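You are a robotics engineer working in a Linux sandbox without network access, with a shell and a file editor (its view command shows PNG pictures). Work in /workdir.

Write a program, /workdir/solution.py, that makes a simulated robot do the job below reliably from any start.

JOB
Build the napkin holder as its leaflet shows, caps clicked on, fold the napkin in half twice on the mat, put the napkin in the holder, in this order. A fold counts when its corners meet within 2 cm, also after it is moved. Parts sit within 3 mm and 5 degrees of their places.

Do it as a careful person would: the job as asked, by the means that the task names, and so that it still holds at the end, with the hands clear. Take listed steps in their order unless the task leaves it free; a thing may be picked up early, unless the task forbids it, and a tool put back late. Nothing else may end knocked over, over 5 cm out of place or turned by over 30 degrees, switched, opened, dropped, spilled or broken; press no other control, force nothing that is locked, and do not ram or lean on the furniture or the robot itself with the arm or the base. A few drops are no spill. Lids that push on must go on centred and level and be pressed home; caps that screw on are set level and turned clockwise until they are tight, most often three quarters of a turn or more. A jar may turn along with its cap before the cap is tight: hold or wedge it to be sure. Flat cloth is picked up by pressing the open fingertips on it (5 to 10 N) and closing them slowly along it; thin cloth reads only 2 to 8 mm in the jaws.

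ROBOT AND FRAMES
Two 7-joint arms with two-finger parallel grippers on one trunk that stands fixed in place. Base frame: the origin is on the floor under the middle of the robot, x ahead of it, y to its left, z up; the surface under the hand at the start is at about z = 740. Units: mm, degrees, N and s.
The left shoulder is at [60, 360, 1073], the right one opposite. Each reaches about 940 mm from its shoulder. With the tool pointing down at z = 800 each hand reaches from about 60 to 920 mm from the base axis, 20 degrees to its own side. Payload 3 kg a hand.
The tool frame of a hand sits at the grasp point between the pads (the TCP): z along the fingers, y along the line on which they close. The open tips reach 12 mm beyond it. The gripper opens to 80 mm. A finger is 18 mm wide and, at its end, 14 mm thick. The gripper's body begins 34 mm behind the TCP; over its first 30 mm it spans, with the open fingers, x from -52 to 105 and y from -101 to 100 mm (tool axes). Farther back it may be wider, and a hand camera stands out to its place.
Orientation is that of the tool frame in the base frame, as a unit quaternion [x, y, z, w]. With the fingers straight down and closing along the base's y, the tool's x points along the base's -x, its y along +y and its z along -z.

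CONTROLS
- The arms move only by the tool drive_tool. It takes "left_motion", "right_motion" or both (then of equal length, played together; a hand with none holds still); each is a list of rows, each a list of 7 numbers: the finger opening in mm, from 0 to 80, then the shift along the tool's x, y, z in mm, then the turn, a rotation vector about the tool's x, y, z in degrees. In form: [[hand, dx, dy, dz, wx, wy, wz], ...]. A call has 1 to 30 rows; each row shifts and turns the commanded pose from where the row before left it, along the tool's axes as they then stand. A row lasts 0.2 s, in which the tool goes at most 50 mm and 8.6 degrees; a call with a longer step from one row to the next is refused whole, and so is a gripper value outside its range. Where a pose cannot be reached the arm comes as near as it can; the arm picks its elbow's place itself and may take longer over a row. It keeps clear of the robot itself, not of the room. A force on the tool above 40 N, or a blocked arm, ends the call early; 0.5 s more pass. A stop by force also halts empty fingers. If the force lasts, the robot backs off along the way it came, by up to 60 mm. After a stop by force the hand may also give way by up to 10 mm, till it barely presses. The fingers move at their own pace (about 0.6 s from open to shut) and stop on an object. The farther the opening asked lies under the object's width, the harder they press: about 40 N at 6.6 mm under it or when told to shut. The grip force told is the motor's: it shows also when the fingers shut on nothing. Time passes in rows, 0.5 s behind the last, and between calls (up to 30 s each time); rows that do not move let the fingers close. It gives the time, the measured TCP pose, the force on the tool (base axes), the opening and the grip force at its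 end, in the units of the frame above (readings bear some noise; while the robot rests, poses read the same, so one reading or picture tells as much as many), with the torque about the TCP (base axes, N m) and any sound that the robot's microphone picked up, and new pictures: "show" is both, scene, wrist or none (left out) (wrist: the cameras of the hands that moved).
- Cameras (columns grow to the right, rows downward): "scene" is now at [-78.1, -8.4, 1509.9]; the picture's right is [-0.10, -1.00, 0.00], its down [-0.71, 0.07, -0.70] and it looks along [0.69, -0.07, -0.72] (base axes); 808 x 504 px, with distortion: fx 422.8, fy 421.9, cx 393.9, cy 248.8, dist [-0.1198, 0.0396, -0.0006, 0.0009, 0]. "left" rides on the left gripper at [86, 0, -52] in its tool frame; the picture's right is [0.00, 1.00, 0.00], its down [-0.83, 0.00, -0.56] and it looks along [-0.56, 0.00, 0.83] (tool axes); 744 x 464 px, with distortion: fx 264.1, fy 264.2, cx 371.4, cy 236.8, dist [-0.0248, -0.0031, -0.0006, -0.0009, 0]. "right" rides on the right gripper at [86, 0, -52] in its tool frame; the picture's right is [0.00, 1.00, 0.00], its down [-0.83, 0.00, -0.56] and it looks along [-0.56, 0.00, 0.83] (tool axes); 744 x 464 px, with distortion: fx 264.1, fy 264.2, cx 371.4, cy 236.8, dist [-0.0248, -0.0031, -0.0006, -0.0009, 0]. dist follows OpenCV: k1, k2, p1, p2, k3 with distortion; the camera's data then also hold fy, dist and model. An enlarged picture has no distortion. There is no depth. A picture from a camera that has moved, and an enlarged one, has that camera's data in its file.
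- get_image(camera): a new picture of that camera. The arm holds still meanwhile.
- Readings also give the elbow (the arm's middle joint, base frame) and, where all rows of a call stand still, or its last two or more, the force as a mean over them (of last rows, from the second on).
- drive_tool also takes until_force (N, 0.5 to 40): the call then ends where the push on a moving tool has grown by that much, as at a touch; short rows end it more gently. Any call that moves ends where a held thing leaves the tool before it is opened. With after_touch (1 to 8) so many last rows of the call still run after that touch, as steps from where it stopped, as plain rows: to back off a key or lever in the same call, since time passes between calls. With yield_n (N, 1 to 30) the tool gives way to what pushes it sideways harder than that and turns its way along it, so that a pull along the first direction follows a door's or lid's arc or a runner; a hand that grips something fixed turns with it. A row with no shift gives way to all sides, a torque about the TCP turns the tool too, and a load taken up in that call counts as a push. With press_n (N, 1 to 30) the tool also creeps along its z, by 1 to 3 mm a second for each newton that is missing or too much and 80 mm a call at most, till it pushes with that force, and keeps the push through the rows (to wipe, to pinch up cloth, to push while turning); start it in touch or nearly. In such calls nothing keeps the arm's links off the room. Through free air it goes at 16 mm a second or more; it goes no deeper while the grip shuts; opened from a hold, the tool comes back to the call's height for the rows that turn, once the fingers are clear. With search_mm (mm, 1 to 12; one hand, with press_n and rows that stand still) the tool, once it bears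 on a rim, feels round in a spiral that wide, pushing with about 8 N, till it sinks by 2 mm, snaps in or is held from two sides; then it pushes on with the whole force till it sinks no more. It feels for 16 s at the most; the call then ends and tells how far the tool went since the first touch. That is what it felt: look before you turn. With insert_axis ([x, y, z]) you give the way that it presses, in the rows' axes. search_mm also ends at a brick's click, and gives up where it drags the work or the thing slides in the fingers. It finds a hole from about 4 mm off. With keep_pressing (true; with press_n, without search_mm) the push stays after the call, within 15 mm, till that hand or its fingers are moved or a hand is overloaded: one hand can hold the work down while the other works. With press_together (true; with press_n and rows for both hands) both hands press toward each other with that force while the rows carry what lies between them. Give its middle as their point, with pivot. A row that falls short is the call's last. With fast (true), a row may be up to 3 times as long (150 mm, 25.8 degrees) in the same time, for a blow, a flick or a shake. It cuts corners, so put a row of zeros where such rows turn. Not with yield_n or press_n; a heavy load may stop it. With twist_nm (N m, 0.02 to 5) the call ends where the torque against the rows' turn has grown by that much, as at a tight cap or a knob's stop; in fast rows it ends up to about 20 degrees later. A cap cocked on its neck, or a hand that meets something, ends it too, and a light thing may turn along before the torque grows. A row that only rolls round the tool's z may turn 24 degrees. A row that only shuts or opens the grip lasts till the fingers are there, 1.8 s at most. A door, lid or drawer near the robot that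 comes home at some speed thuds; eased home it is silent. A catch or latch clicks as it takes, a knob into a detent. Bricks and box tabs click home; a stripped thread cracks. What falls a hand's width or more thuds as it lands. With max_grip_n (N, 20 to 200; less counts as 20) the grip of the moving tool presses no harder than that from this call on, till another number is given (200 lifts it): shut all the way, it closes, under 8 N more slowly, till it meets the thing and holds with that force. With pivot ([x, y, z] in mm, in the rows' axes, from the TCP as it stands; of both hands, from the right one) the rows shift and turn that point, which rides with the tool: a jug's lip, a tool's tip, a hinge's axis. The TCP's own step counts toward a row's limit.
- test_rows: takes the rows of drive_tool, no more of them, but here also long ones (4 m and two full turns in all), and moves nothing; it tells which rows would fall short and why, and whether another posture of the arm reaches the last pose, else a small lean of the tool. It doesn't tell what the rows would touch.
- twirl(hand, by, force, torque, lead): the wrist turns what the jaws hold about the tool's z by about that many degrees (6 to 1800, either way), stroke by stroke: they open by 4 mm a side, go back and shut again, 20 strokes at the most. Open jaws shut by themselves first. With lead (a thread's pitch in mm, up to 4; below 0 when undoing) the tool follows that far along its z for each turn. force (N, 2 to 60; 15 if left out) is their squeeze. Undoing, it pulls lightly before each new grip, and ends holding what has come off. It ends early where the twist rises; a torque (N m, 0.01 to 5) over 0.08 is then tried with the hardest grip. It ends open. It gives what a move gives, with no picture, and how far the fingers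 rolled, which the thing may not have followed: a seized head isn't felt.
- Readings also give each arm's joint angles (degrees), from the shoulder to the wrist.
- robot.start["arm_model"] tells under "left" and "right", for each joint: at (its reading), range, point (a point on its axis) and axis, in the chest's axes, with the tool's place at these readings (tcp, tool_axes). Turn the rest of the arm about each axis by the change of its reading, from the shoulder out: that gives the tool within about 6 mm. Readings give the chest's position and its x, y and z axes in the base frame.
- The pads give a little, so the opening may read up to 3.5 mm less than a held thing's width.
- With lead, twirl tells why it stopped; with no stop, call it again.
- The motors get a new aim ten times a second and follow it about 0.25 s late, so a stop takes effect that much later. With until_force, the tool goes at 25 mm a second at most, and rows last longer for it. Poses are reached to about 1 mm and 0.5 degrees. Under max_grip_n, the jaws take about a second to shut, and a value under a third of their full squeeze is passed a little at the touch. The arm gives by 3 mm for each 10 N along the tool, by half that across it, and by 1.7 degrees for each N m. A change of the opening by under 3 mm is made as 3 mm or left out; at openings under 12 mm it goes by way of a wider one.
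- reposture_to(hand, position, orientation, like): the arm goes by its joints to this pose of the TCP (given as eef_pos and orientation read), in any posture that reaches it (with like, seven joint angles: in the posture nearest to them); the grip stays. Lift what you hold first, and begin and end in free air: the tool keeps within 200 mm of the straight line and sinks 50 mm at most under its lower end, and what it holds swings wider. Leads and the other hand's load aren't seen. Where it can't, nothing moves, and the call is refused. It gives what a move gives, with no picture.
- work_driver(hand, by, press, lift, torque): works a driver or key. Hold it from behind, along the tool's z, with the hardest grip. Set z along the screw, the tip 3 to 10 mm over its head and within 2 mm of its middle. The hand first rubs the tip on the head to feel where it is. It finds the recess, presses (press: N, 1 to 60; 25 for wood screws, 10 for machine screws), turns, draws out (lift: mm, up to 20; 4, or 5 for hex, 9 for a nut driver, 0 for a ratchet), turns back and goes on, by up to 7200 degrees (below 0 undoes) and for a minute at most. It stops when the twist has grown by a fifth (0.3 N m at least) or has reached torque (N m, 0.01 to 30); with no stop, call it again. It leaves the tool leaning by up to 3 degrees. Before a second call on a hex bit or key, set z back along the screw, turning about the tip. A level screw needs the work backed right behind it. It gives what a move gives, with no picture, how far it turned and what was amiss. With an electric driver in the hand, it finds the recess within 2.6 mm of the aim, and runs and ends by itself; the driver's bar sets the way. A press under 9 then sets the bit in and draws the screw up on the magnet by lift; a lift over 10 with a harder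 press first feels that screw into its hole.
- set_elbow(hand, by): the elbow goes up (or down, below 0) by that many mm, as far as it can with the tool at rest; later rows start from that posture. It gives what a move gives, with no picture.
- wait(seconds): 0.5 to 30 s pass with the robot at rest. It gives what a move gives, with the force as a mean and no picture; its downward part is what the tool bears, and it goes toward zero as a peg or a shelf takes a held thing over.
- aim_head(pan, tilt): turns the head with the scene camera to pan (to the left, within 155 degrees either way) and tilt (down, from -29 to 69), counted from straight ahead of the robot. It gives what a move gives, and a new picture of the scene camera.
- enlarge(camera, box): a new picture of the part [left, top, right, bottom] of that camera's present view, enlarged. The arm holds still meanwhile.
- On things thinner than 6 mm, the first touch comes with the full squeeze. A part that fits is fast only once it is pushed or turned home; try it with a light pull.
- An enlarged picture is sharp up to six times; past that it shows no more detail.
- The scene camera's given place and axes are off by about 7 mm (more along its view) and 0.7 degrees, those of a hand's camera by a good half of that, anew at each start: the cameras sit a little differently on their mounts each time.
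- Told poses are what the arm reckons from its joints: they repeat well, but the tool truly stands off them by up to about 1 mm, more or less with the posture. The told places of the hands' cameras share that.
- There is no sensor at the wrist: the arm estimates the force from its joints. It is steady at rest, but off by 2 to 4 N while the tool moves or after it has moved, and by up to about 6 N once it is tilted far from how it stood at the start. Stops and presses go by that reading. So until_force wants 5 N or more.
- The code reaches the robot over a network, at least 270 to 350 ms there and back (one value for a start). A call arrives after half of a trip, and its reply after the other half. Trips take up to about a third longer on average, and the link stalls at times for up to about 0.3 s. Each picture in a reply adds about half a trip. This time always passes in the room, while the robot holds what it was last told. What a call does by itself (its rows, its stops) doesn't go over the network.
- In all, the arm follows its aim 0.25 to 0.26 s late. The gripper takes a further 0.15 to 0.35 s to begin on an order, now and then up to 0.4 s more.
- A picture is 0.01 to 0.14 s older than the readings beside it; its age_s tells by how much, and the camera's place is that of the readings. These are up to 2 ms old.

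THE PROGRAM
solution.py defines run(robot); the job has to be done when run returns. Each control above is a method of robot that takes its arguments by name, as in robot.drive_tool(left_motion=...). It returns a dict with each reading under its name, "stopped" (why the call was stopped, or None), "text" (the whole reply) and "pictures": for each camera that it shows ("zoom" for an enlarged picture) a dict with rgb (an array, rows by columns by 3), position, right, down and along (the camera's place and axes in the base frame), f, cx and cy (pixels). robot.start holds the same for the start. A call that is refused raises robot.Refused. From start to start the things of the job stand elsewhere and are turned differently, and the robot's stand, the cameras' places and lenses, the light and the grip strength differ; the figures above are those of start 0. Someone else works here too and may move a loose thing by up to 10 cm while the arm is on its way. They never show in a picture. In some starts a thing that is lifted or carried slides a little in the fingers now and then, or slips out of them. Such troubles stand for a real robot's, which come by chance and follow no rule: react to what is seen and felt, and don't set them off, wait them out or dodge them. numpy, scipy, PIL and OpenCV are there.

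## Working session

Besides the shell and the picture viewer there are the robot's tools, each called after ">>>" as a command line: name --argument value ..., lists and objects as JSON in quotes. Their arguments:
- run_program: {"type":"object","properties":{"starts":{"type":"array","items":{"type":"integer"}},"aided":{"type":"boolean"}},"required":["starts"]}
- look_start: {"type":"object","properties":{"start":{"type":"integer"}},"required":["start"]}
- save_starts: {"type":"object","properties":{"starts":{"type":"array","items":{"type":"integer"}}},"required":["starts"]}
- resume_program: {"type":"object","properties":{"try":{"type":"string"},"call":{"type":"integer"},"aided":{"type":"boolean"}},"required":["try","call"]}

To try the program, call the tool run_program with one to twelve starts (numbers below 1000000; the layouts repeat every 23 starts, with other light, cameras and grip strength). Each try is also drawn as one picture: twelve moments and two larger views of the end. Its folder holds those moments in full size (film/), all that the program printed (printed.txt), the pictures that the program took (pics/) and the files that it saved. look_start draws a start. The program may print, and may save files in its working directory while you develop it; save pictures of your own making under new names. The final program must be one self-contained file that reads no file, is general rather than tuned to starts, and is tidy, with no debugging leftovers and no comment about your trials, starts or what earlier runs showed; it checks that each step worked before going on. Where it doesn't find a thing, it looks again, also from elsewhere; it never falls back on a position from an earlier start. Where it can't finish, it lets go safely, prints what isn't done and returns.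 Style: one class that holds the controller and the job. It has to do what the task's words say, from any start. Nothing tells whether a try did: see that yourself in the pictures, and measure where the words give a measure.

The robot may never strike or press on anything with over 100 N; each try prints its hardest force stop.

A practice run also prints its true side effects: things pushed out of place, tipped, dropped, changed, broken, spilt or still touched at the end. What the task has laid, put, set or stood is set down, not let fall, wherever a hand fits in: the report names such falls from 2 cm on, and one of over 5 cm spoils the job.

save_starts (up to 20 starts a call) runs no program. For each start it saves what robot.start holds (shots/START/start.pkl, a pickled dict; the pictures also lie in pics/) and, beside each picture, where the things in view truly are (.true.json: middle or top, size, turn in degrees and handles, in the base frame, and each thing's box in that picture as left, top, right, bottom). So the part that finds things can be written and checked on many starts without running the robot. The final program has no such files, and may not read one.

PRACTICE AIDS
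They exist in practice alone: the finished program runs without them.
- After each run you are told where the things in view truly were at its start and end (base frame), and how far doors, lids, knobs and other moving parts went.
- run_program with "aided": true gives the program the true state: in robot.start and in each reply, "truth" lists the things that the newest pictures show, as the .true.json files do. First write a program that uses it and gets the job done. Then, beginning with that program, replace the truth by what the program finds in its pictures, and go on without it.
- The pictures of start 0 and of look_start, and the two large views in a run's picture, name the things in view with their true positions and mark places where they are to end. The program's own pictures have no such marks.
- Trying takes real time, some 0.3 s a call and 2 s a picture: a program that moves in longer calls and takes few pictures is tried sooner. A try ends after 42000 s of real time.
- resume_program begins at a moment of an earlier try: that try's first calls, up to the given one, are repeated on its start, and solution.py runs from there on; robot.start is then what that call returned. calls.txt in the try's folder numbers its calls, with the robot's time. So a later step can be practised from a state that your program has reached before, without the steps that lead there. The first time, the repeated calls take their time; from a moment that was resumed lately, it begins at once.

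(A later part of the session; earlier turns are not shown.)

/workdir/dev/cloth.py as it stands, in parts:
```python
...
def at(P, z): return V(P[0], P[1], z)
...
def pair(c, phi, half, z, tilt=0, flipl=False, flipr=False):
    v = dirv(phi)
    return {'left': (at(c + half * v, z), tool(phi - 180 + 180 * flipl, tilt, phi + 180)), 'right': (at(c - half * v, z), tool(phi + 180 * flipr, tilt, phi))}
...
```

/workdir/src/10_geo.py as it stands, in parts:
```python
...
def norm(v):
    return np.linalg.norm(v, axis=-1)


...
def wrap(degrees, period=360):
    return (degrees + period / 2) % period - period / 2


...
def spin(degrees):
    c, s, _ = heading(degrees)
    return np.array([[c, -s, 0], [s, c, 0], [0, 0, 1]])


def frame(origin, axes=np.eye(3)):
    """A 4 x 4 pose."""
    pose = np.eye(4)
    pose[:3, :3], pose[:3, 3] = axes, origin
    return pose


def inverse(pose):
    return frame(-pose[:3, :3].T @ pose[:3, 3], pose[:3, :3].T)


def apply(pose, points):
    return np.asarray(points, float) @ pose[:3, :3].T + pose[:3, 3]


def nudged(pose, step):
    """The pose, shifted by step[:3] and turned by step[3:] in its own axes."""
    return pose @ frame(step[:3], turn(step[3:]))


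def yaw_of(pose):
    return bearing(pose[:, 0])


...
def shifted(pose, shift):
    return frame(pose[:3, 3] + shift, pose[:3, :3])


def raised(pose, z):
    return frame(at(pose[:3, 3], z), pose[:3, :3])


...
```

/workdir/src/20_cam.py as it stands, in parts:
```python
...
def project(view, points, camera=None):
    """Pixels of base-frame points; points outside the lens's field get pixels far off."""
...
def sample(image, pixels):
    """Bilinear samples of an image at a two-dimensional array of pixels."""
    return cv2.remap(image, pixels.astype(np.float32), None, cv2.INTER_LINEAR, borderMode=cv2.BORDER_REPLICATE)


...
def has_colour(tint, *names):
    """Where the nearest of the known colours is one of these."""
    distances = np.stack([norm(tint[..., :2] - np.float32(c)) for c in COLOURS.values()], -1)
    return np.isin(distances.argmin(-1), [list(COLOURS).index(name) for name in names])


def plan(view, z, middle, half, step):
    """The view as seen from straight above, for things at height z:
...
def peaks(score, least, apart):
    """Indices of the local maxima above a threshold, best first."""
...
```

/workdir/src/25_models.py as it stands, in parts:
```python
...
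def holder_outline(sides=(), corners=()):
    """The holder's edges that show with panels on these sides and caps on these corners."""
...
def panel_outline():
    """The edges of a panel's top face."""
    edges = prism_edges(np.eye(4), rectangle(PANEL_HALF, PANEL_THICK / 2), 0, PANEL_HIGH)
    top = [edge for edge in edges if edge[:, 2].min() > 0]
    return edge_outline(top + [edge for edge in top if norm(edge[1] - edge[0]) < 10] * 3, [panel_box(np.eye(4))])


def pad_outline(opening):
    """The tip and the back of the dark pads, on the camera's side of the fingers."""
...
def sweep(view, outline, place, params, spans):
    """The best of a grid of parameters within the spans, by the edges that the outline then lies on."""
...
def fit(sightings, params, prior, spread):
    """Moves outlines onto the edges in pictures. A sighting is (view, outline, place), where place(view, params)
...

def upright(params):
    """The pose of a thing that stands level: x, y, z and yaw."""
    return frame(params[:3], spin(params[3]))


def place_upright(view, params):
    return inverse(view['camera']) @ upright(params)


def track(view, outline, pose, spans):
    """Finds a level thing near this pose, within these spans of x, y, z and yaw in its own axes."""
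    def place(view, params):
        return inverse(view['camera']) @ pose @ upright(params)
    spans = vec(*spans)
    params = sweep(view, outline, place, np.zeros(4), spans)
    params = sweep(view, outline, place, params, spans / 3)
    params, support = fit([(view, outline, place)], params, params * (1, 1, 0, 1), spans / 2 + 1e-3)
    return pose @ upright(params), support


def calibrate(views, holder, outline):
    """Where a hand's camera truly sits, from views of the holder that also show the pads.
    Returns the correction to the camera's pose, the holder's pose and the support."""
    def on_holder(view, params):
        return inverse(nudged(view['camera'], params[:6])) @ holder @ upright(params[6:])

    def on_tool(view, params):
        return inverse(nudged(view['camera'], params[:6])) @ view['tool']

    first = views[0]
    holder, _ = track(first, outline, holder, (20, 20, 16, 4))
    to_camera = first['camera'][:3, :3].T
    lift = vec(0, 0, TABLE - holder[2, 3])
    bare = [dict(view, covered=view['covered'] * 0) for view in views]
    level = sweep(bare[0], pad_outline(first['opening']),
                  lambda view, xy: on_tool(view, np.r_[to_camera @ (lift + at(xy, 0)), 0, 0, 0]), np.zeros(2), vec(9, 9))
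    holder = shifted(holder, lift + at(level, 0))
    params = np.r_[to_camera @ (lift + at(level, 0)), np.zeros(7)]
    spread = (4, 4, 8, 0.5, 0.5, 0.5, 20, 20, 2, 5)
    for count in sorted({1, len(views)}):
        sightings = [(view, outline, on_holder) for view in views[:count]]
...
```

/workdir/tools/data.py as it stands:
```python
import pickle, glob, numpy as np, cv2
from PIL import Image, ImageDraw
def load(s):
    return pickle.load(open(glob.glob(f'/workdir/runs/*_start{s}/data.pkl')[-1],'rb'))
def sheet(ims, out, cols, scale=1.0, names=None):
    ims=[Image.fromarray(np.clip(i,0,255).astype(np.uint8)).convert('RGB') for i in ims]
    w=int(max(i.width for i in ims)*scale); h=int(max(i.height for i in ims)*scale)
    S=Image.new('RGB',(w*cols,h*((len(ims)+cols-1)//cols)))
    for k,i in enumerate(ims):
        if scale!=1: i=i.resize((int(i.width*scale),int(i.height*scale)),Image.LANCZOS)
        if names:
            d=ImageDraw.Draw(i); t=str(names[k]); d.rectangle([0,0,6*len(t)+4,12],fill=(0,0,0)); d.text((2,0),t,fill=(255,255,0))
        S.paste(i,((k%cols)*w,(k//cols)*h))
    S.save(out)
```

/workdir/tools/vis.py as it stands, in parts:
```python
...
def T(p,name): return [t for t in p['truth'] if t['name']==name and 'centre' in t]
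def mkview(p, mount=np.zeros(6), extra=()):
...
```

```bash
cd /workdir && python3 - <<'E'
s=open('src/25_models.py').read()
i=s.index('def upright(')
s=s[:i]+'''def upright(params):
    """The pose of a thing that stands level: x, y, z and yaw."""
    return frame(params[:3], spin(params[3]))


def levelled(pose, z):
    return frame(at(pose[:3, 3], z), spin(yaw_of(pose)))


def track(view, outline, pose, spans, tilt=0.0):
    """Finds a thing near this pose, within these spans of x, y, z and yaw in its own axes.
    Returns its pose and the share of its outline that the picture bears out."""
    def place(view, step):
        return inverse(view['camera']) @ nudged(pose, step)
    spans = vec(*spans[:3], 0, 0, spans[3])
    step = sweep(view, outline, place, np.zeros(6), spans)
    step = sweep(view, outline, place, step, spans / 3)
    spread = spans / 2 + (0, 0, 0, tilt, tilt, 0) + 1e-3
    step, support = fit([(view, outline, place)], step, step * (1, 1, 0, 0, 0, 1), spread)
    return nudged(pose, step), support


def calibrate(view, holder, outline):
    """Where a hand's camera truly sits, from a view of the holder that also shows the pads.
    Returns the correction to the camera's pose, the holder's pose and the support."""
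    def on_holder(view, params):
        return inverse(nudged(view['camera'], params[:6])) @ holder @ upright(params[6:])

    def on_tool(view, params):
        return inverse(nudged(view['camera'], params[:6])) @ view['tool']

    def mount_for(xy):
        return np.r_[at(xy, TABLE - holder[2, 3]) @ view['camera'][:3, :3], 0, 0, 0]

    holder, _ = track(view, outline, holder, (20, 20, 16, 4))
    bare, pads = dict(view, covered=view['covered'] * 0), pad_outline(view['opening'])
    xy = sweep(bare, pads, lambda view, xy: on_tool(view, mount_for(xy)), np.zeros(2), vec(10, 10))
    params = np.r_[mount_for(xy), np.zeros(4)]
    holder = raised(shifted(holder, at(xy, 0)), TABLE)
    params, support = fit([(view, outline, on_holder), (bare, pads, on_tool)], params, np.zeros(10),
                          (4, 4, 8, 0.5, 0.5, 0.5, 20, 20, 2, 5))
    return params[:6], holder @ upright(params[6:]), support
'''
open('src/25_models.py','w').write(s)
E
cat > src/27_find.py <<'E'


# ---------------------------------------------------------------- finding things

def bar_kernel(length, width, yaw, step, offset=(0, 0), radius=None):
    """A filter that averages over a turned rectangle of a plan."""
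    cells = np.arange(-round((radius or length * 0.75) / step), round((radius or length * 0.75) / step) + 1) * step
    local = np.stack(np.broadcast_arrays(cells[:, None], cells[None]), -1) @ spin(yaw)[:2, :2] - offset
    weight = np.clip((vec(length, width) / 2 - np.abs(local)) / step + 0.5, 0, 1).prod(-1)
    return np.float32(weight / weight.sum())


def smooth(image, kernel):
    return cv2.filter2D(np.float32(image), -1, kernel, borderType=cv2.BORDER_CONSTANT)


def find_holder(view):
    """The wooden square of the holder's base, roughly, or None."""
    step, side = 5, 2 * BASE_HALF
    places, tint, seen = plan(view, TABLE + FLOOR, (600, -100), (330, 620), step)
    wood = has_colour(tint, 'wood') & seen
    ground = has_colour(tint, 'table', 'mat') & seen
    best = (0.35, None)
    for yaw in range(-45, 45, 3):
        inner, outer = (bar_kernel(size, size, yaw, step, radius=210) for size in (side, side + 40))
        ring = np.maximum(outer - inner * outer.max() / inner.max(), 0)
        score = smooth(wood * 1.0 - ground, inner) + smooth(ground * 0.5 - wood, ring / ring.sum())
        index = np.unravel_index(score.argmax(), score.shape)
        best = max(best, (score[index], frame(at(places[index], TABLE), spin(yaw))), key=lambda pair: pair[0])
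    return best[1]


def grain_runs_along_x(view, holder):
    cells = np.arange(-80.0, 81, 2)
    floor = apply(holder, np.stack(np.broadcast_arrays(cells[:, None], cells[None], FLOOR), -1))
    shade = cv2.GaussianBlur(sample(view['tint'], project(view, floor))[..., 2], (0, 0), 1.5)
    return np.abs(np.diff(shade.mean(0))).mean() > np.abs(np.diff(shade.mean(1))).mean()


def find_panels(view, colour, middle, half):
    """Rough poses of the panels of one colour that stand in the rack: long, thin, bright strips."""
    step = 1.5
    places, tint, seen = plan(view, TABLE + RACK_FLOOR + PANEL_HIGH, middle, half, step)
    light = np.exp(tint[..., 2] - np.median(tint[..., 2][seen])) if seen.any() else seen * 0.0
    image = np.float32(np.where(has_colour(tint, colour), light, 0.4 * np.minimum(light, 1.2)) * seen)
    size = max(image.shape)
    best, best_yaw = np.zeros(image.shape, np.float32), np.zeros(image.shape)
    for yaw in np.arange(-90, 90, 1.5):
        to_turned = cv2.getRotationMatrix2D((image.shape[1] / 2, image.shape[0] / 2), -yaw, 1)
        to_turned[:, 2] += (size - vec(*image.shape[::-1])) / 2
        turned = cv2.blur(cv2.warpAffine(image, to_turned, (size, size)), (3, 1))
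        ridge = np.clip(turned - np.maximum(np.roll(turned, 5, 1), np.roll(turned, -5, 1)), -0.2, 0.5)
        quarter = cv2.blur(ridge, (1, 33))
        score = cv2.blur(ridge, (1, 137)) / 2 + np.min([np.roll(quarter, k, 0) for k in (-50, -17, 17, 50)], 0) / 2
        score = cv2.warpAffine(score, to_turned, image.shape[::-1], flags=cv2.INTER_LINEAR | cv2.WARP_INVERSE_MAP)
        best_yaw[score > best] = yaw
        best = np.maximum(best, score)
    found = []
    for index in peaks(best, 0.16, 4):
        pose = frame(at(places[index], TABLE + RACK_FLOOR), spin(best_yaw[index]))
        if all(np.any(np.abs(apply(inverse(other), pose[:3, 3])[:2]) > (150, 22)) for other in found):
            found.append(pose)
    return found


def find_caps(view, middle, half):
    """Rough places of round white things of a cap's size on the table."""
    step = 1.5
    places, tint, seen = plan(view, TABLE + CAP_HIGH / 2, middle, half, step)
    white = has_colour(tint, 'white', 'check') & seen
    cells = np.arange(-16, 17) * step
    radius = np.hypot(cells[:, None], cells[None])
    core, ring = np.float32(radius < 9), np.float32((radius > 16) & (radius < 22))
    score = smooth(white, core / core.sum()) - smooth(white | ~seen, ring / ring.sum())
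    score = cv2.GaussianBlur(score, (0, 0), 1.5)
    return [frame(at(places[index], TABLE)) for index in peaks(score, 0.4, 18 / step)]


def find_leaflet(view, beyond):
    """The foot of what stands behind the work, as a frame with x pointing away from the robot, or None."""
    step = 2
    places, tint, seen = plan(view, TABLE, (beyond[0] + 170, beyond[1]), (170, 200), step)
    standing = ndimage.minimum_filter1d(~has_colour(tint, 'table', 'mat') & seen, 25, axis=0, origin=-12)
    first = standing.argmax(0)
    columns = np.flatnonzero(standing.any(0) & has_colour(tint[first - 4, np.arange(len(first))], 'table') & (first > 4))
    feet = places[first[columns], columns]
    if len(feet) < 30:
        return None
    feet = feet[np.abs(feet[:, 0] - np.median(feet[:, 0])) < 6]
    if len(feet) < 20:
        return None
    slope = np.clip(np.polyfit(feet[:, 1], feet[:, 0], 1)[0], -0.05, 0.05)
    return frame(feet.mean(0), spin(-np.degrees(slope)))
E
cd tools && cat > t9.py <<'E'
from vis import *
import pickle
M=pickle.load(open('mounts.pkl','rb')); O=holder_outline(); PO=panel_outline()
for s in range(46,58):
    D=load(s); S=D['scene']; H=T(S,'holder')[0]; hp=vec(*H['centre'][:2],740)
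    V={k:mkview(D[k],M[s,'right'] if 'scene' not in k else np.zeros(6)) for k in ('scene','scene_kit','over','holder0','rack','rack_low','caps','cap')}
    o=[]
    for k in ('scene','over','holder0'):
        P=find_holder(V[k]); o.append('none' if P is None else str(np.r_[(P[:3,3]-hp)[:2],wrap(yaw_of(P)-H['yaw'],90)].round(0)))
    print(s,'holder',*o,'grain x',grain_runs_along_x(V['holder0'],upright([*hp,wrap(H['yaw'],90)])),H['yaw'],'leaflet',[(None if (L:=find_leaflet(V[k],hp+(130,0,0))) is None else np.r_[L[0,3],yaw_of(L)].round(0).tolist()) for k in ('caps','cap','holder0','over')])
    for k in ('scene_kit','over','rack'):
        o=[]; t0=time.time()
        for c,n in (('blue','lettered panel'),('white','snowflake panel')):
            tr=T(S,n)
            for P in find_panels(V[k],c,np.mean([t['centre'][:2] for t in tr],0)+(20,30),(220,220)):
                t=min(tr,key=lambda t:norm(vec(*t['centre'][:2])-P[:2,3])); TP=upright([*t['centre'][:2],744,t['yaw']])
                e=np.r_[apply(inverse(TP),P[:3,3])[:2],wrap(yaw_of(P)-t['yaw'],180)]; x='%s%s'%(c[0],e.round(0).astype(int).tolist())
                if k=='rack':
                    P,sup=track(V[k],PO,P,(8,3,1,2)); x+='>%s%.2f'%(np.r_[apply(inverse(TP),P[:3,3])[:2],wrap(yaw_of(P)-t['yaw'],180)].round(1).tolist(),sup)
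                o.append(x)
        print('    ',k,*o,'%.1fs'%(time.time()-t0))
E
python3 t9.py
```

```text
46 holder [ 1. -1.  0.] [ 1. -1.  0.] [ 1. -1.  0.] grain x False -90.0 leaflet [[851.0, -0.0], [853.0, -0.0], [852.0, -0.0], [849.0, -0.0]]
     scene_kit b[7, -5, 0] b[4, -2, 0] w[7, -3, 0] w[9, -3, 0] w[-15, 31, 0] 0.4s
     over b[-2, 0, 0] b[1, -1, 0] w[-1, 0, 0] w[0, -1, 0] w[94, -113, 4] 0.4s
     rack b[1, -1, 0]>[-0.0, -0.5, -0.0]1.00 b[-1, 0, 0]>[-0.3, -0.3, -0.0]1.00 b[-10, 36, -1]>[-0.3, 35.7, -0.0]1.00 w[-1, 0, -1]>[-0.1, -0.4, -0.0]1.00 w[1, -2, 0]>[0.2, -0.6, -0.1]1.00 w[236, -4, -85]>[231.9, -12.9, -84.6]0.41 w[-17, 35, 0]>[-9.1, 35.6, -0.0]0.70 0.4s
47 holder [-18.   4.   1.] [ 2. -1.  1.] [ 2. -1.  1.] grain x False -85.0 leaflet [[855.0, 0.0], [855.0, -0.0], [854.0, 1.0], [853.0, 0.0]]
     scene_kit b[-18, 8, 0] b[-15, 10, 0] w[-29, 8, 0] w[-17, 11, 0] w[-39, -30, 1] w[30, -139, 7] w[29, -78, 7] 0.4s
     over b[-2, 1, 1] b[1, 0, 1] b[-16, -36, 0] w[-1, 0, 0] w[-2, 0, 1] w[207, 141, -80] w[79, -139, 8] w[51, -90, 7] 0.4s
     rack b[-1, 1, 1]>[-0.6, 0.3, 0.3]1.00 b[1, 0, 0]>[-0.1, -0.2, 0.3]1.00 w[1, 1, 0]>[-0.1, 0.6, 0.3]1.00 w[-1, 0, 1]>[-0.5, 0.2, 0.3]1.00 0.4s
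48 holder [-12.   4.   0.] [-2. -1.  0.] [ 3. -1.  0.] grain x False -93.0 leaflet [[850.0, 0.0], [851.0, 0.0], [851.0, 0.0], [850.0, 0.0]]
     scene_kit b[-8, 17, 0] b[-7, 15, 0] w[-7, 14, 0] w[-5, 14, 0] w[-70, -138, -32] w[-54, -81, -32] w[281, 4, 66] 0.4s
     over b[2, 1, 1] b[1, 0, 1] w[1, 1, 1] w[2, 0, 1] w[270, 27, 58] w[-43, -154, -30] w[-28, -101, -32] 0.4s
     rack b[1, -1, 1]>[1.0, 0.6, 0.6]1.00 b[1, 2, 1]>[0.9, 0.9, 0.6]1.00 b[-9, -35, 1]>[1.3, -35.5, 0.5]1.00 w[1, 0, 1]>[0.9, 1.2, 0.5]1.00 w[2, 0, 1]>[1.1, 0.0, 0.5]1.00 w[-42, -107, -32]>[-33.7, -107.6, -29.8]0.47 w[-47, -157, -32]>[-56.5, -155.3, -31.2]0.44 w[-14, -35, 1]>[-6.1, -35.0, 0.6]0.73 0.5s
49 holder [-6. 26. -1.] [-1.  1. -1.] [-1.  1. -1.] grain x False -92.0 leaflet [[850.0, -0.0], [852.0, -0.0], [852.0, -0.0], [850.0, -1.0]]
     scene_kit b[-34, 19, 2] b[-21, 18, 2] b[-45, -19, 2] w[-32, 18, 2] w[-21, 18, 2] w[57, -127, 30] 0.4s
     over b[-2, -1, 0] b[-1, 0, 0] b[-6, -36, 0] w[-4, 0, 0] w[-1, 0, 0] w[105, -120, 30] w[-4, -36, 0] w[59, -88, 30] 0.4s
     rack b[0, -1, 0]>[-0.2, 0.0, 0.2]1.00 b[-1, 0, 0]>[-0.3, 0.3, 0.3]0.95 b[-15, -34, 0]>[-23.4, -36.2, 0.2]0.66 w[1, 1, 0]>[-0.6, 0.7, 0.3]1.00 w[0, -1, 0]>[-0.7, 0.3, 0.3]1.00 w[63, -67, 30]>[55.7, -65.7, 31.3]0.51 w[-11, 36, 0]>[-0.7, 36.7, 0.2]1.00 0.5s
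50 holder [ 2. -6.  1.] [ 2. -1.  1.] [ 2. -1.  1.] grain x False -97.0 leaflet [[850.0, -0.0], [853.0, 0.0], [852.0, -0.0], [850.0, 0.0]]
     scene_kit b[2, -4, 0] b[4, -4, 0] w[2, -4, 0] w[4, -4, 0] w[-17, -147, -2] w[-23, 30, 0] w[212, 150, -82] 0.4s
     over b[-1, 0, 0] b[0, 0, 0] b[-15, 36, 0] w[-2, 0, 0] w[-3, 0, 0] w[-7, 33, 0] w[28, -142, 1] w[212, 150, -82] 0.4s
     rack b[0, 0, 0]>[0.1, 0.3, -0.3]1.00 b[0, 1, 0]>[0.9, 0.3, -0.3]1.00 b[-14, -34, 0]>[-16.6, -35.6, -0.3]0.68 w[0, 0, 0]>[-0.2, 0.3, -0.3]1.00 w[-1, 0, 1]>[0.5, 0.4, -0.3]1.00 w[19, -133, 1]>[21.2, -128.8, 2.5]0.38 w[-15, -36, 0]>[-10.0, -35.6, -0.3]0.70 0.5s
51 holder [ -7. -23.   0.] [-2. -3.  0.] [-2.  2.  0.] grain x False -84.0 leaflet [[851.0, 0.0], [851.0, -0.0], [851.0, 0.0], [850.0, 0.0]]
     scene_kit b[1, -23, 0] b[0, -22, 0] w[-1, -21, 0] w[0, -22, 0] w[-20, 12, 0] 0.4s
     over b[0, 1, 0] b[0, 0, 0] w[0, 0, 0] w[-2, 1, 0] w[-17, 34, 0] w[-17, -150, 6] w[-2, -90, 9] 0.4s
     rack b[0, 1, 0]>[-0.3, -0.4, 0.2]1.00 b[-1, 1, 0]>[-0.2, -0.6, 0.2]1.00 b[-11, -36, 0]>[-0.3, -36.4, 0.2]1.00 w[-1, 0, 0]>[-1.0, -0.0, 0.2]1.00 w[0, 0, 0]>[-1.0, 0.1, 0.2]1.00 w[6, -142, 9]>[14.0, -136.1, 7.3]0.51 w[-7, -88, 9]>[-13.0, -84.0, 10.5]0.30 w[-20, -36, 0]>[-22.8, -35.9, 0.2]0.66 w[205, 70, 18]>[214.6, 74.3, 16.6]0.49 0.5s
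52 holder [ 10. -10.  -2.] [0. 0. 1.] [0. 0. 1.] grain x False -79.0 leaflet [[850.0, 1.0], [851.0, 1.0], [850.0, 1.0], [850.0, 1.0]]
     scene_kit b[10, -13, -2] b[12, -14, -2] w[8, -13, -2] w[10, -13, -2] w[-24, -151, -8] w[-86, -89, -11] 0.4s
     over b[-1, 0, 0] b[0, 0, 0] w[-1, 0, 0] w[3, 1, 0] w[-13, 32, 0] w[-47, -142, -8] w[-41, -81, -8] 0.4s
     rack b[0, 0, 0]>[-0.0, 0.1, -0.5]1.00 b[-1, 2, 0]>[-0.8, -0.3, -0.5]1.00 w[0, 0, 0]>[0.2, -0.3, -0.5]1.00 w[-1, 2, 0]>[-0.5, -0.6, -0.5]1.00 w[-38, -82, -8]>[-31.3, -79.1, -5.9]0.46 w[-33, -139, -8]>[-19.4, -136.2, -8.5]0.35 w[-11, -35, 0]>[-0.1, -36.3, -0.5]1.00 0.4s
53 holder [ 6. -7.  0.] [ 1. -2.  0.] [ 1. -2.  0.] grain x True -177.0 leaflet [[851.0, -0.0], [851.0, -0.0], [851.0, -0.0], [850.0, -0.0]]
     scene_kit b[5, -5, -1] b[6, -4, -1] w[5, -5, -1] w[224, 59, -82] w[7, -6, -1] w[206, 211, -84] w[-15, 29, -1] w[88, -142, 8] 0.4s
     over b[0, 1, -1] b[0, 1, -1] w[223, 67, -82] w[0, 2, -1] w[2, 1, -1] w[-11, 34, -1] w[80, -137, 11] w[205, 228, -82] w[66, -80, 8] 0.4s
     rack b[-1, -1, -1]>[0.6, 0.2, -0.2]1.00 b[1, 0, -1]>[0.1, -0.1, -0.3]1.00 b[-20, -35, -1]>[-20.3, -35.8, -0.3]0.68 w[0, 2, -1]>[-0.1, 0.5, -0.2]1.00 w[0, 1, 0]>[0.7, -0.1, -0.3]1.00 w[-20, -36, -1]>[-25.5, -36.0, -0.2]0.66 0.4s
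54 holder [ -6. -10.   0.] [-1.  0.  0.] [-1.  0.  0.] grain x False -90.0 leaflet [[850.0, -0.0], [852.0, 0.0], [851.0, -1.0], [850.0, 0.0]]
     scene_kit b[0, -6, 0] b[-4, -5, 0] w[1, -8, 0] w[-19, -6, -2] w[95, -129, 19] w[-23, 27, 0] w[22, -92, 16] 0.4s
     over b[1, 0, 0] b[1, 1, 0] w[1, 0, 0] w[1, 0, 0] w[161, 185, -66] w[-11, 34, 0] w[100, -116, 19] w[71, -61, 19] 0.4s
     rack b[1, 0, 0]>[0.4, 0.1, -0.2]1.00 b[0, -1, 0]>[-0.0, -0.0, -0.2]1.00 b[-12, -35, 0]>[-0.0, -36.1, -0.2]1.00 w[1, 0, 0]>[0.2, -0.0, -0.2]1.00 w[1, 0, 0]>[-0.2, -0.1, -0.2]1.00 w[-14, -35, 0]>[-0.3, -36.1, -0.2]1.00 0.4s
55 holder [-6.  7.  0.] [4. 2. 0.] [ 4.  2. -3.] grain x False -87.0 leaflet [[850.0, -1.0], [851.0, -1.0], [852.0, -1.0], [852.0, -1.0]]
     scene_kit b[-13, 9, 0] b[-6, 10, 0] b[-35, 45, 0] b[-28, -28, -2] w[-9, 10, 0] w[-17, 8, 0] w[-25, -32, 0] w[110, -91, 15] 0.4s
     over b[0, 0, 0] b[1, 1, 0] b[-11, 37, 0] b[-3, -35, 0] w[3, 2, 0] w[0, 0, 0] w[-6, 35, 0] w[135, -92, 15] 0.3s
     rack b[1, 1, 0]>[0.7, 0.7, -0.2]1.00 b[0, 0, 0]>[0.8, 0.1, -0.2]1.00 b[-13, -35, 0]>[-24.2, -35.9, -0.2]0.76 w[2, 0, 0]>[1.1, 0.5, -0.2]1.00 w[1, -1, 0]>[1.2, 0.0, -0.2]1.00 w[-18, -36, 0]>[-17.8, -35.9, -0.2]0.68 0.4s
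56 holder [-3. -1.  0.] [ 2. -1.  0.] [ 2. -1.  0.] grain x False -87.0 leaflet [[851.0, -0.0], [854.0, 0.0], [853.0, 0.0], [850.0, -0.0]]
     scene_kit b[-1, 5, 0] b[-1, 5, 0] w[-1, 7, 0] w[0, 5, 0] w[-21, -34, 0] w[6, -124, -6] 0.3s
     over b[-1, 2, 0] b[1, 0, 0] w[-1, 2, 0] w[1, 2, 0] w[-7, 34, 0] w[63, -129, -3] 0.4s
     rack b[0, 0, 0]>[-0.0, 1.0, -0.1]1.00 b[1, 2, 0]>[0.0, 1.0, -0.1]1.00 b[-12, -35, 0]>[-0.0, -35.1, -0.1]1.00 w[0, 0, 0]>[0.1, 1.1, -0.1]1.00 w[1, 2, 0]>[-0.1, 1.0, -0.1]1.00 w[-17, -35, 0]>[-11.5, -35.0, -0.2]0.70 w[18, -122, -4]>[7.5, -117.3, -1.9]0.26 0.5s
57 holder [-14.   5.  -1.] [ 1.  0. -1.] [ 1.  0. -1.] grain x False -74.0 leaflet [[855.0, -0.0], [857.0, -0.0], [857.0, -0.0], [854.0, -1.0]]
     scene_kit b[-6, 8, 0] b[-4, 7, 0] w[243, 17, 82] w[-4, 8, 0] w[-3, 8, 0] w[-19, -31, 2] w[-28, -144, -8] w[17, -88, -9] 0.4s
     over b[0, 0, 0] b[-1, 1, 0] w[0, 0, 0] w[-3, 1, 0] w[-5, 34, 0] w[86, -159, -6] w[37, -94, -9] 0.4s
     rack b[1, 0, 0]>[0.2, -0.2, -0.5]1.00 b[0, 0, 0]>[0.1, 0.5, -0.5]1.00 b[-16, -35, 0]>[-21.0, -36.2, -0.5]0.67 w[0, 0, 0]>[-0.1, 0.5, -0.5]1.00 w[1, 1, -2]>[0.5, 0.1, -0.5]1.00 w[24, -151, -9]>[34.5, -149.3, -11.2]0.34 w[-16, -34, 0]>[-22.7, -35.4, -0.5]0.66 w[10, -91, -9]>[17.6, -96.7, -8.0]0.27 0.4s
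```

```bash
cd /workdir && ls -la . src tools dev && cat mk.sh && cat src/00_head.py src/10_geo.py src/20_cam.py
```

```text
.:
total 56
drwxr-xr-x 10 agent agent 4096 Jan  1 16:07 .
drwxr-xr-x 22 root  root  4096 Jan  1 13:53 ..
drwxr-xr-x  2 agent agent 4096 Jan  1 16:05 dev
-rwxr-xr-x  1 agent agent   44 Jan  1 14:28 mk.sh
drwxr-xr-x  2 agent agent 4096 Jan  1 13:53 pics
drwxr-xr-x 27 agent agent 4096 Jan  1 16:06 runs
drwxr-xr-x 28 agent agent 4096 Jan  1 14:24 shots
-rw-r--r--  1 agent agent 8933 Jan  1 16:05 solution.py
drwxr-xr-x  2 agent agent 4096 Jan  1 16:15 src
drwxr-xr-x  3 agent agent 4096 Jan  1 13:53 start0
drwxr-xr-x  2 agent agent 4096 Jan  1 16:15 tools
drwxr-xr-x  2 agent agent 4096 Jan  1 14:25 v

dev:
total 68
drwxr-xr-x  2 agent agent 4096 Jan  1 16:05 .
drwxr-xr-x 10 agent agent 4096 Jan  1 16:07 ..
-rw-r--r--  1 agent agent 2250 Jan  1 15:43 cloth.py
-rw-r--r--  1 agent agent 1395 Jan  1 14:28 e1.py
-rw-r--r--  1 agent agent 1217 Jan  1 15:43 e10.py
-rw-r--r--  1 agent agent 2559 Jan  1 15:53 e11.py
-rw-r--r--  1 agent agent 2412 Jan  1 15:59 e12.py
-rw-r--r--  1 agent agent 2618 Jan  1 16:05 e13.py
-rw-r--r--  1 agent agent 1227 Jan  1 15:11 e2.py
-rw-r--r--  1 agent agent  757 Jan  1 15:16 e3.py
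-rw-r--r--  1 agent agent 2009 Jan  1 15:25 e4.py
-rw-r--r--  1 agent agent  989 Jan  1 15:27 e5.py
-rw-r--r--  1 agent agent  787 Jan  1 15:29 e6.py
-rw-r--r--  1 agent agent 1107 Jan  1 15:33 e7.py
-rw-r--r--  1 agent agent  958 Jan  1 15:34 e8.py
-rw-r--r--  1 agent agent  959 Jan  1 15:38 e9.py
-rw-r--r--  1 agent agent 4065 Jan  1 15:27 lib.py

src:
total 40
drwxr-xr-x  2 agent agent  4096 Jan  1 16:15 .
drwxr-xr-x 10 agent agent  4096 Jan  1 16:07 ..
-rw-r--r--  1 agent agent   839 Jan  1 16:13 00_head.py
-rw-r--r--  1 agent agent  3424 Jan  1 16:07 10_geo.py
-rw-r--r--  1 agent agent  3749 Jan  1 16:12 20_cam.py
-rw-r--r--  1 agent agent 11711 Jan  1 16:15 25_models.py
-rw-r--r--  1 agent agent  4942 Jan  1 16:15 27_find.py

tools:
total 76
drwxr-xr-x  2 agent agent 4096 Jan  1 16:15 .
drwxr-xr-x 10 agent agent 4096 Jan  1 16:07 ..
-rw-r--r--  1 agent agent  653 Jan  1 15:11 cam.py
-rw-r--r--  1 agent agent 1765 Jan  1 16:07 colors.py
-rw-r--r--  1 agent agent  781 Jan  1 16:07 data.py
-rw-r--r--  1 agent agent  697 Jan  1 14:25 grid.py
-rw-r--r--  1 agent agent  884 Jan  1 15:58 lay.py
-rw-r--r--  1 agent agent 2149 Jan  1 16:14 mounts.pkl
-rw-r--r--  1 agent agent  417 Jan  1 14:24 sheet.py
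-rw-r--r--  1 agent agent  627 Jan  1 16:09 t1.py
-rw-r--r--  1 agent agent 1344 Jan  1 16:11 t2.py
-rw-r--r--  1 agent agent  564 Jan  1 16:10 t3.py
-rw-r--r--  1 agent agent  789 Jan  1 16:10 t4.py
-rw-r--r--  1 agent agent  801 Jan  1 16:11 t5.py
-rw-r--r--  1 agent agent 1797 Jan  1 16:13 t6.py
-rw-r--r--  1 agent agent 1052 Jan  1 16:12 t7.py
-rw-r--r--  1 agent agent  781 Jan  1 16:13 t8.py
-rw-r--r--  1 agent agent 1601 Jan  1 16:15 t9.py
-rw-r--r--  1 agent agent 1347 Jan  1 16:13 vis.py
#!/bin/bash
cat "$@" > /workdir/solution.py
"""Builds the napkin holder, folds the napkin twice on the mat and lays it in the holder."""
import itertools

import cv2
import numpy as np
from scipy import ndimage
from scipy.spatial.transform import Rotation

HANDS = ('left', 'right')
SIDE = {'left': 1, 'right': -1}
DOWN = np.diag([-1.0, 1.0, -1.0])
TABLE = 740.0

# The kit, in mm. Heights count from the underside of each part.
BASE_HALF, FLOOR, POST_AT, POST_HALF, POST_TOP, PEG_TOP = 123.0, 8.0, 110.1, 12.0, 48.0, 56.0
PANEL_HALF, PANEL_THICK, PANEL_HIGH, RACK_FLOOR = 103.0, 6.0, 39.0, 4.0
CAP_RADIUS, CAP_SIDE, CAP_HIGH = 11.0, 12.0, 20.0

# Colours as (log R/B, log G*G/(R*B)), once the camera's cast is taken out.
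COLOURS = {'table': (-0.09, 0.31), 'wood': (0.61, 0.17), 'mat': (0.60, -0.08),
           'blue': (-0.27, 0.13), 'white': (0.05, 0.01), 'check': (-0.18, -0.09)}


# ---------------------------------------------------------------- geometry

def vec(*values):
    return np.array(values, float)


def at(point, z):
    """The place above or below a point at height z."""
    return vec(point[0], point[1], z)


def norm(v):
    return np.linalg.norm(v, axis=-1)


def unit(v):
    return v / np.maximum(norm(v), 1e-9)[..., None]


def heading(degrees):
    """The level unit vector that points at this angle."""
    return vec(np.cos(np.radians(degrees)), np.sin(np.radians(degrees)), 0)


def bearing(v):
    return np.degrees(np.arctan2(v[1], v[0]))


def wrap(degrees, period=360):
    return (degrees + period / 2) % period - period / 2


def turn(rotvec):
    return Rotation.from_rotvec(np.radians(rotvec)).as_matrix()


def rotvec_of(axes):
    return np.degrees(Rotation.from_matrix(axes).as_rotvec())


def spin(degrees):
    c, s, _ = heading(degrees)
    return np.array([[c, -s, 0], [s, c, 0], [0, 0, 1]])


def frame(origin, axes=np.eye(3)):
    """A 4 x 4 pose."""
    pose = np.eye(4)
    pose[:3, :3], pose[:3, 3] = axes, origin
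    return pose


def inverse(pose):
    return frame(-pose[:3, :3].T @ pose[:3, 3], pose[:3, :3].T)


def apply(pose, points):
    return np.asarray(points, float) @ pose[:3, :3].T + pose[:3, 3]


def nudged(pose, step):
    """The pose, shifted by step[:3] and turned by step[3:] in its own axes."""
    return pose @ frame(step[:3], turn(step[3:]))


def yaw_of(pose):
    return bearing(pose[:, 0])


def tool(point, yaw, lean=0.0, toward=0.0):
    """A tool pose with the fingers down. At yaw 0 the camera is on the robot's side;
    the fingers lean by `lean` degrees toward the bearing `toward`."""
    return frame(point, turn(lean * heading(toward - 90)) @ spin(yaw) @ DOWN)


def yaw_and_lean(pose):
    """Splits a tool pose's orientation into its yaw and the rotation vector of its lean."""
    axis = np.cross([0, 0, -1], pose[:3, 2])
    lean = unit(axis) * np.degrees(np.arctan2(norm(axis), -pose[2, 2]))
    return yaw_of(turn(-lean) @ pose[:3, :3] @ DOWN), lean


def shifted(pose, shift):
    return frame(pose[:3, 3] + shift, pose[:3, :3])


def raised(pose, z):
    return frame(at(pose[:3, 3], z), pose[:3, :3])


def box(pose, x, y, z):
    """A box that spans these intervals in the given frame: its middle's pose and half sizes."""
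    spans = np.array([x, y, z], float)
    return pose @ frame(spans.mean(1)), np.abs(spans[:, 1] - spans[:, 0]) / 2


def moved_boxes(pose, boxes):
    return [(pose @ middle, half) for middle, half in boxes]


def distance_to_boxes(boxes, points):
    """Signed distance from each point to the nearest box."""
    nearest = np.full(len(points), np.inf)
    for middle, half in boxes:
        excess = np.abs((points - middle[:3, 3]) @ middle[:3, :3]) - half
        nearest = np.minimum(nearest, norm(np.maximum(excess, 0)) + np.minimum(excess.max(1), 0))
    return nearest


def hidden(boxes, eye, points):
    """Whether a box stands between the eye and each point."""
    blocked = np.zeros(len(points), bool)
    for middle, half in boxes:
        start = (eye - middle[:3, 3]) @ middle[:3, :3]
        ray = (points - eye) @ middle[:3, :3] + 1e-9
        one, other = (-half - start) / ray, (half - start) / ray
        enter, leave = np.minimum(one, other).max(1), np.maximum(one, other).min(1)
        blocked |= (enter < leave) & (enter < 1) & (leave > 0)
    return blocked


# ---------------------------------------------------------------- pictures

def camera_pose(picture):
    axes = np.c_[picture['right'], picture['down'], picture['along']]
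    return frame(picture['position'], Rotation.from_matrix(axes).as_matrix())


def project(view, points, camera=None):
    """Pixels of base-frame points; points outside the lens's field get pixels far off."""
    local = apply(inverse(view['camera'] if camera is None else camera), points)
    depth = np.maximum(local[..., 2], 1e-3)
    x, y = local[..., 0] / depth, local[..., 1] / depth
    r2 = np.minimum(x * x + y * y, 4.0)
    k1, k2, p1, p2, k3 = view.get('dist', np.zeros(5))
    radial = 1 + r2 * (k1 + r2 * (k2 + r2 * k3))
    u = x * radial + 2 * p1 * x * y + p2 * (r2 + 2 * x * x)
    v = y * radial + 2 * p2 * x * y + p1 * (r2 + 2 * y * y)
    pixels = np.stack([view['f'] * u + view['cx'], view.get('fy', view['f']) * v + view['cy']], -1) - 0.5
    return np.where(r2[..., None] < 4.0, pixels, -1e4)


def inside(view, pixels, margin=0):
    height, width = view['rgb'].shape[:2]
    return ((pixels >= margin) & (pixels <= vec(width - 1, height - 1) - margin)).all(-1)


def sample(image, pixels):
    """Bilinear samples of an image at a two-dimensional array of pixels."""
    return cv2.remap(image, pixels.astype(np.float32), None, cv2.INTER_LINEAR, borderMode=cv2.BORDER_REPLICATE)


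def tints(rgb):
    """Per pixel: log R/B, log G*G/(R*B) and the log of the brightness."""
    red, green, blue = cv2.split(np.log(cv2.GaussianBlur(rgb.astype(np.float32), (0, 0), 0.7) + 4))
    return cv2.merge([red - blue, 2 * green - red - blue, (red + green + blue) / 3])


def colour_cast(tint, cast):
    """Improves a guess of the camera's colour cast by the table's colour, if enough of it shows."""
    colours = tint[::4, ::4, :2].reshape(-1, 2) - COLOURS['table']
    for radius in (0.25, 0.12, 0.08):
        table = norm((colours - cast) * (1, 1.6)) < radius
        if table.mean() < 0.08:
            break
        cast = np.median(colours[table], axis=0)
    return cast


def has_colour(tint, *names):
    """Where the nearest of the known colours is one of these."""
    distances = np.stack([norm(tint[..., :2] - np.float32(c)) for c in COLOURS.values()], -1)
    return np.isin(distances.argmin(-1), [list(COLOURS).index(name) for name in names])


def plan(view, z, middle, half, step):
    """The view as seen from straight above, for things at height z:
    the places of its cells, their tints, and which of them the camera sees."""
    xs, ys = (np.arange(m - h, m + h, step) for m, h in zip(middle, np.broadcast_to(half, 2)))
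    places = np.stack(np.broadcast_arrays(xs[:, None], ys[None], z), -1)
    pixels = project(view, places)
    seen = inside(view, pixels, 2) & (sample(view['covered'], pixels) < 0.5)
    return places, sample(view['tint'], pixels), seen


def covered_pixels(view, boxes):
    """The part of the picture that these boxes fill."""
    mask = np.zeros(view['rgb'].shape[:2], np.float32)
    grid = np.array(list(itertools.product(np.linspace(-1, 1, 9), repeat=3)))
    for middle, half in boxes:
        pixels = project(view, apply(middle, grid * half))
        pixels = pixels[pixels[:, 0] > -1e4]
        if len(pixels):
            cv2.fillConvexPoly(mask, cv2.convexHull(pixels.astype(np.int32)), 1)
    return mask


def peaks(score, least, apart):
    """Indices of the local maxima above a threshold, best first."""
    found = np.argwhere((score == ndimage.maximum_filter(score, 5)) & (score > least))
    kept = []
    for index in sorted(map(tuple, found), key=lambda i: -score[i]):
        if all(norm(np.subtract(index, other)) > apart for other in kept):
            kept.append(index)
    return kept
```

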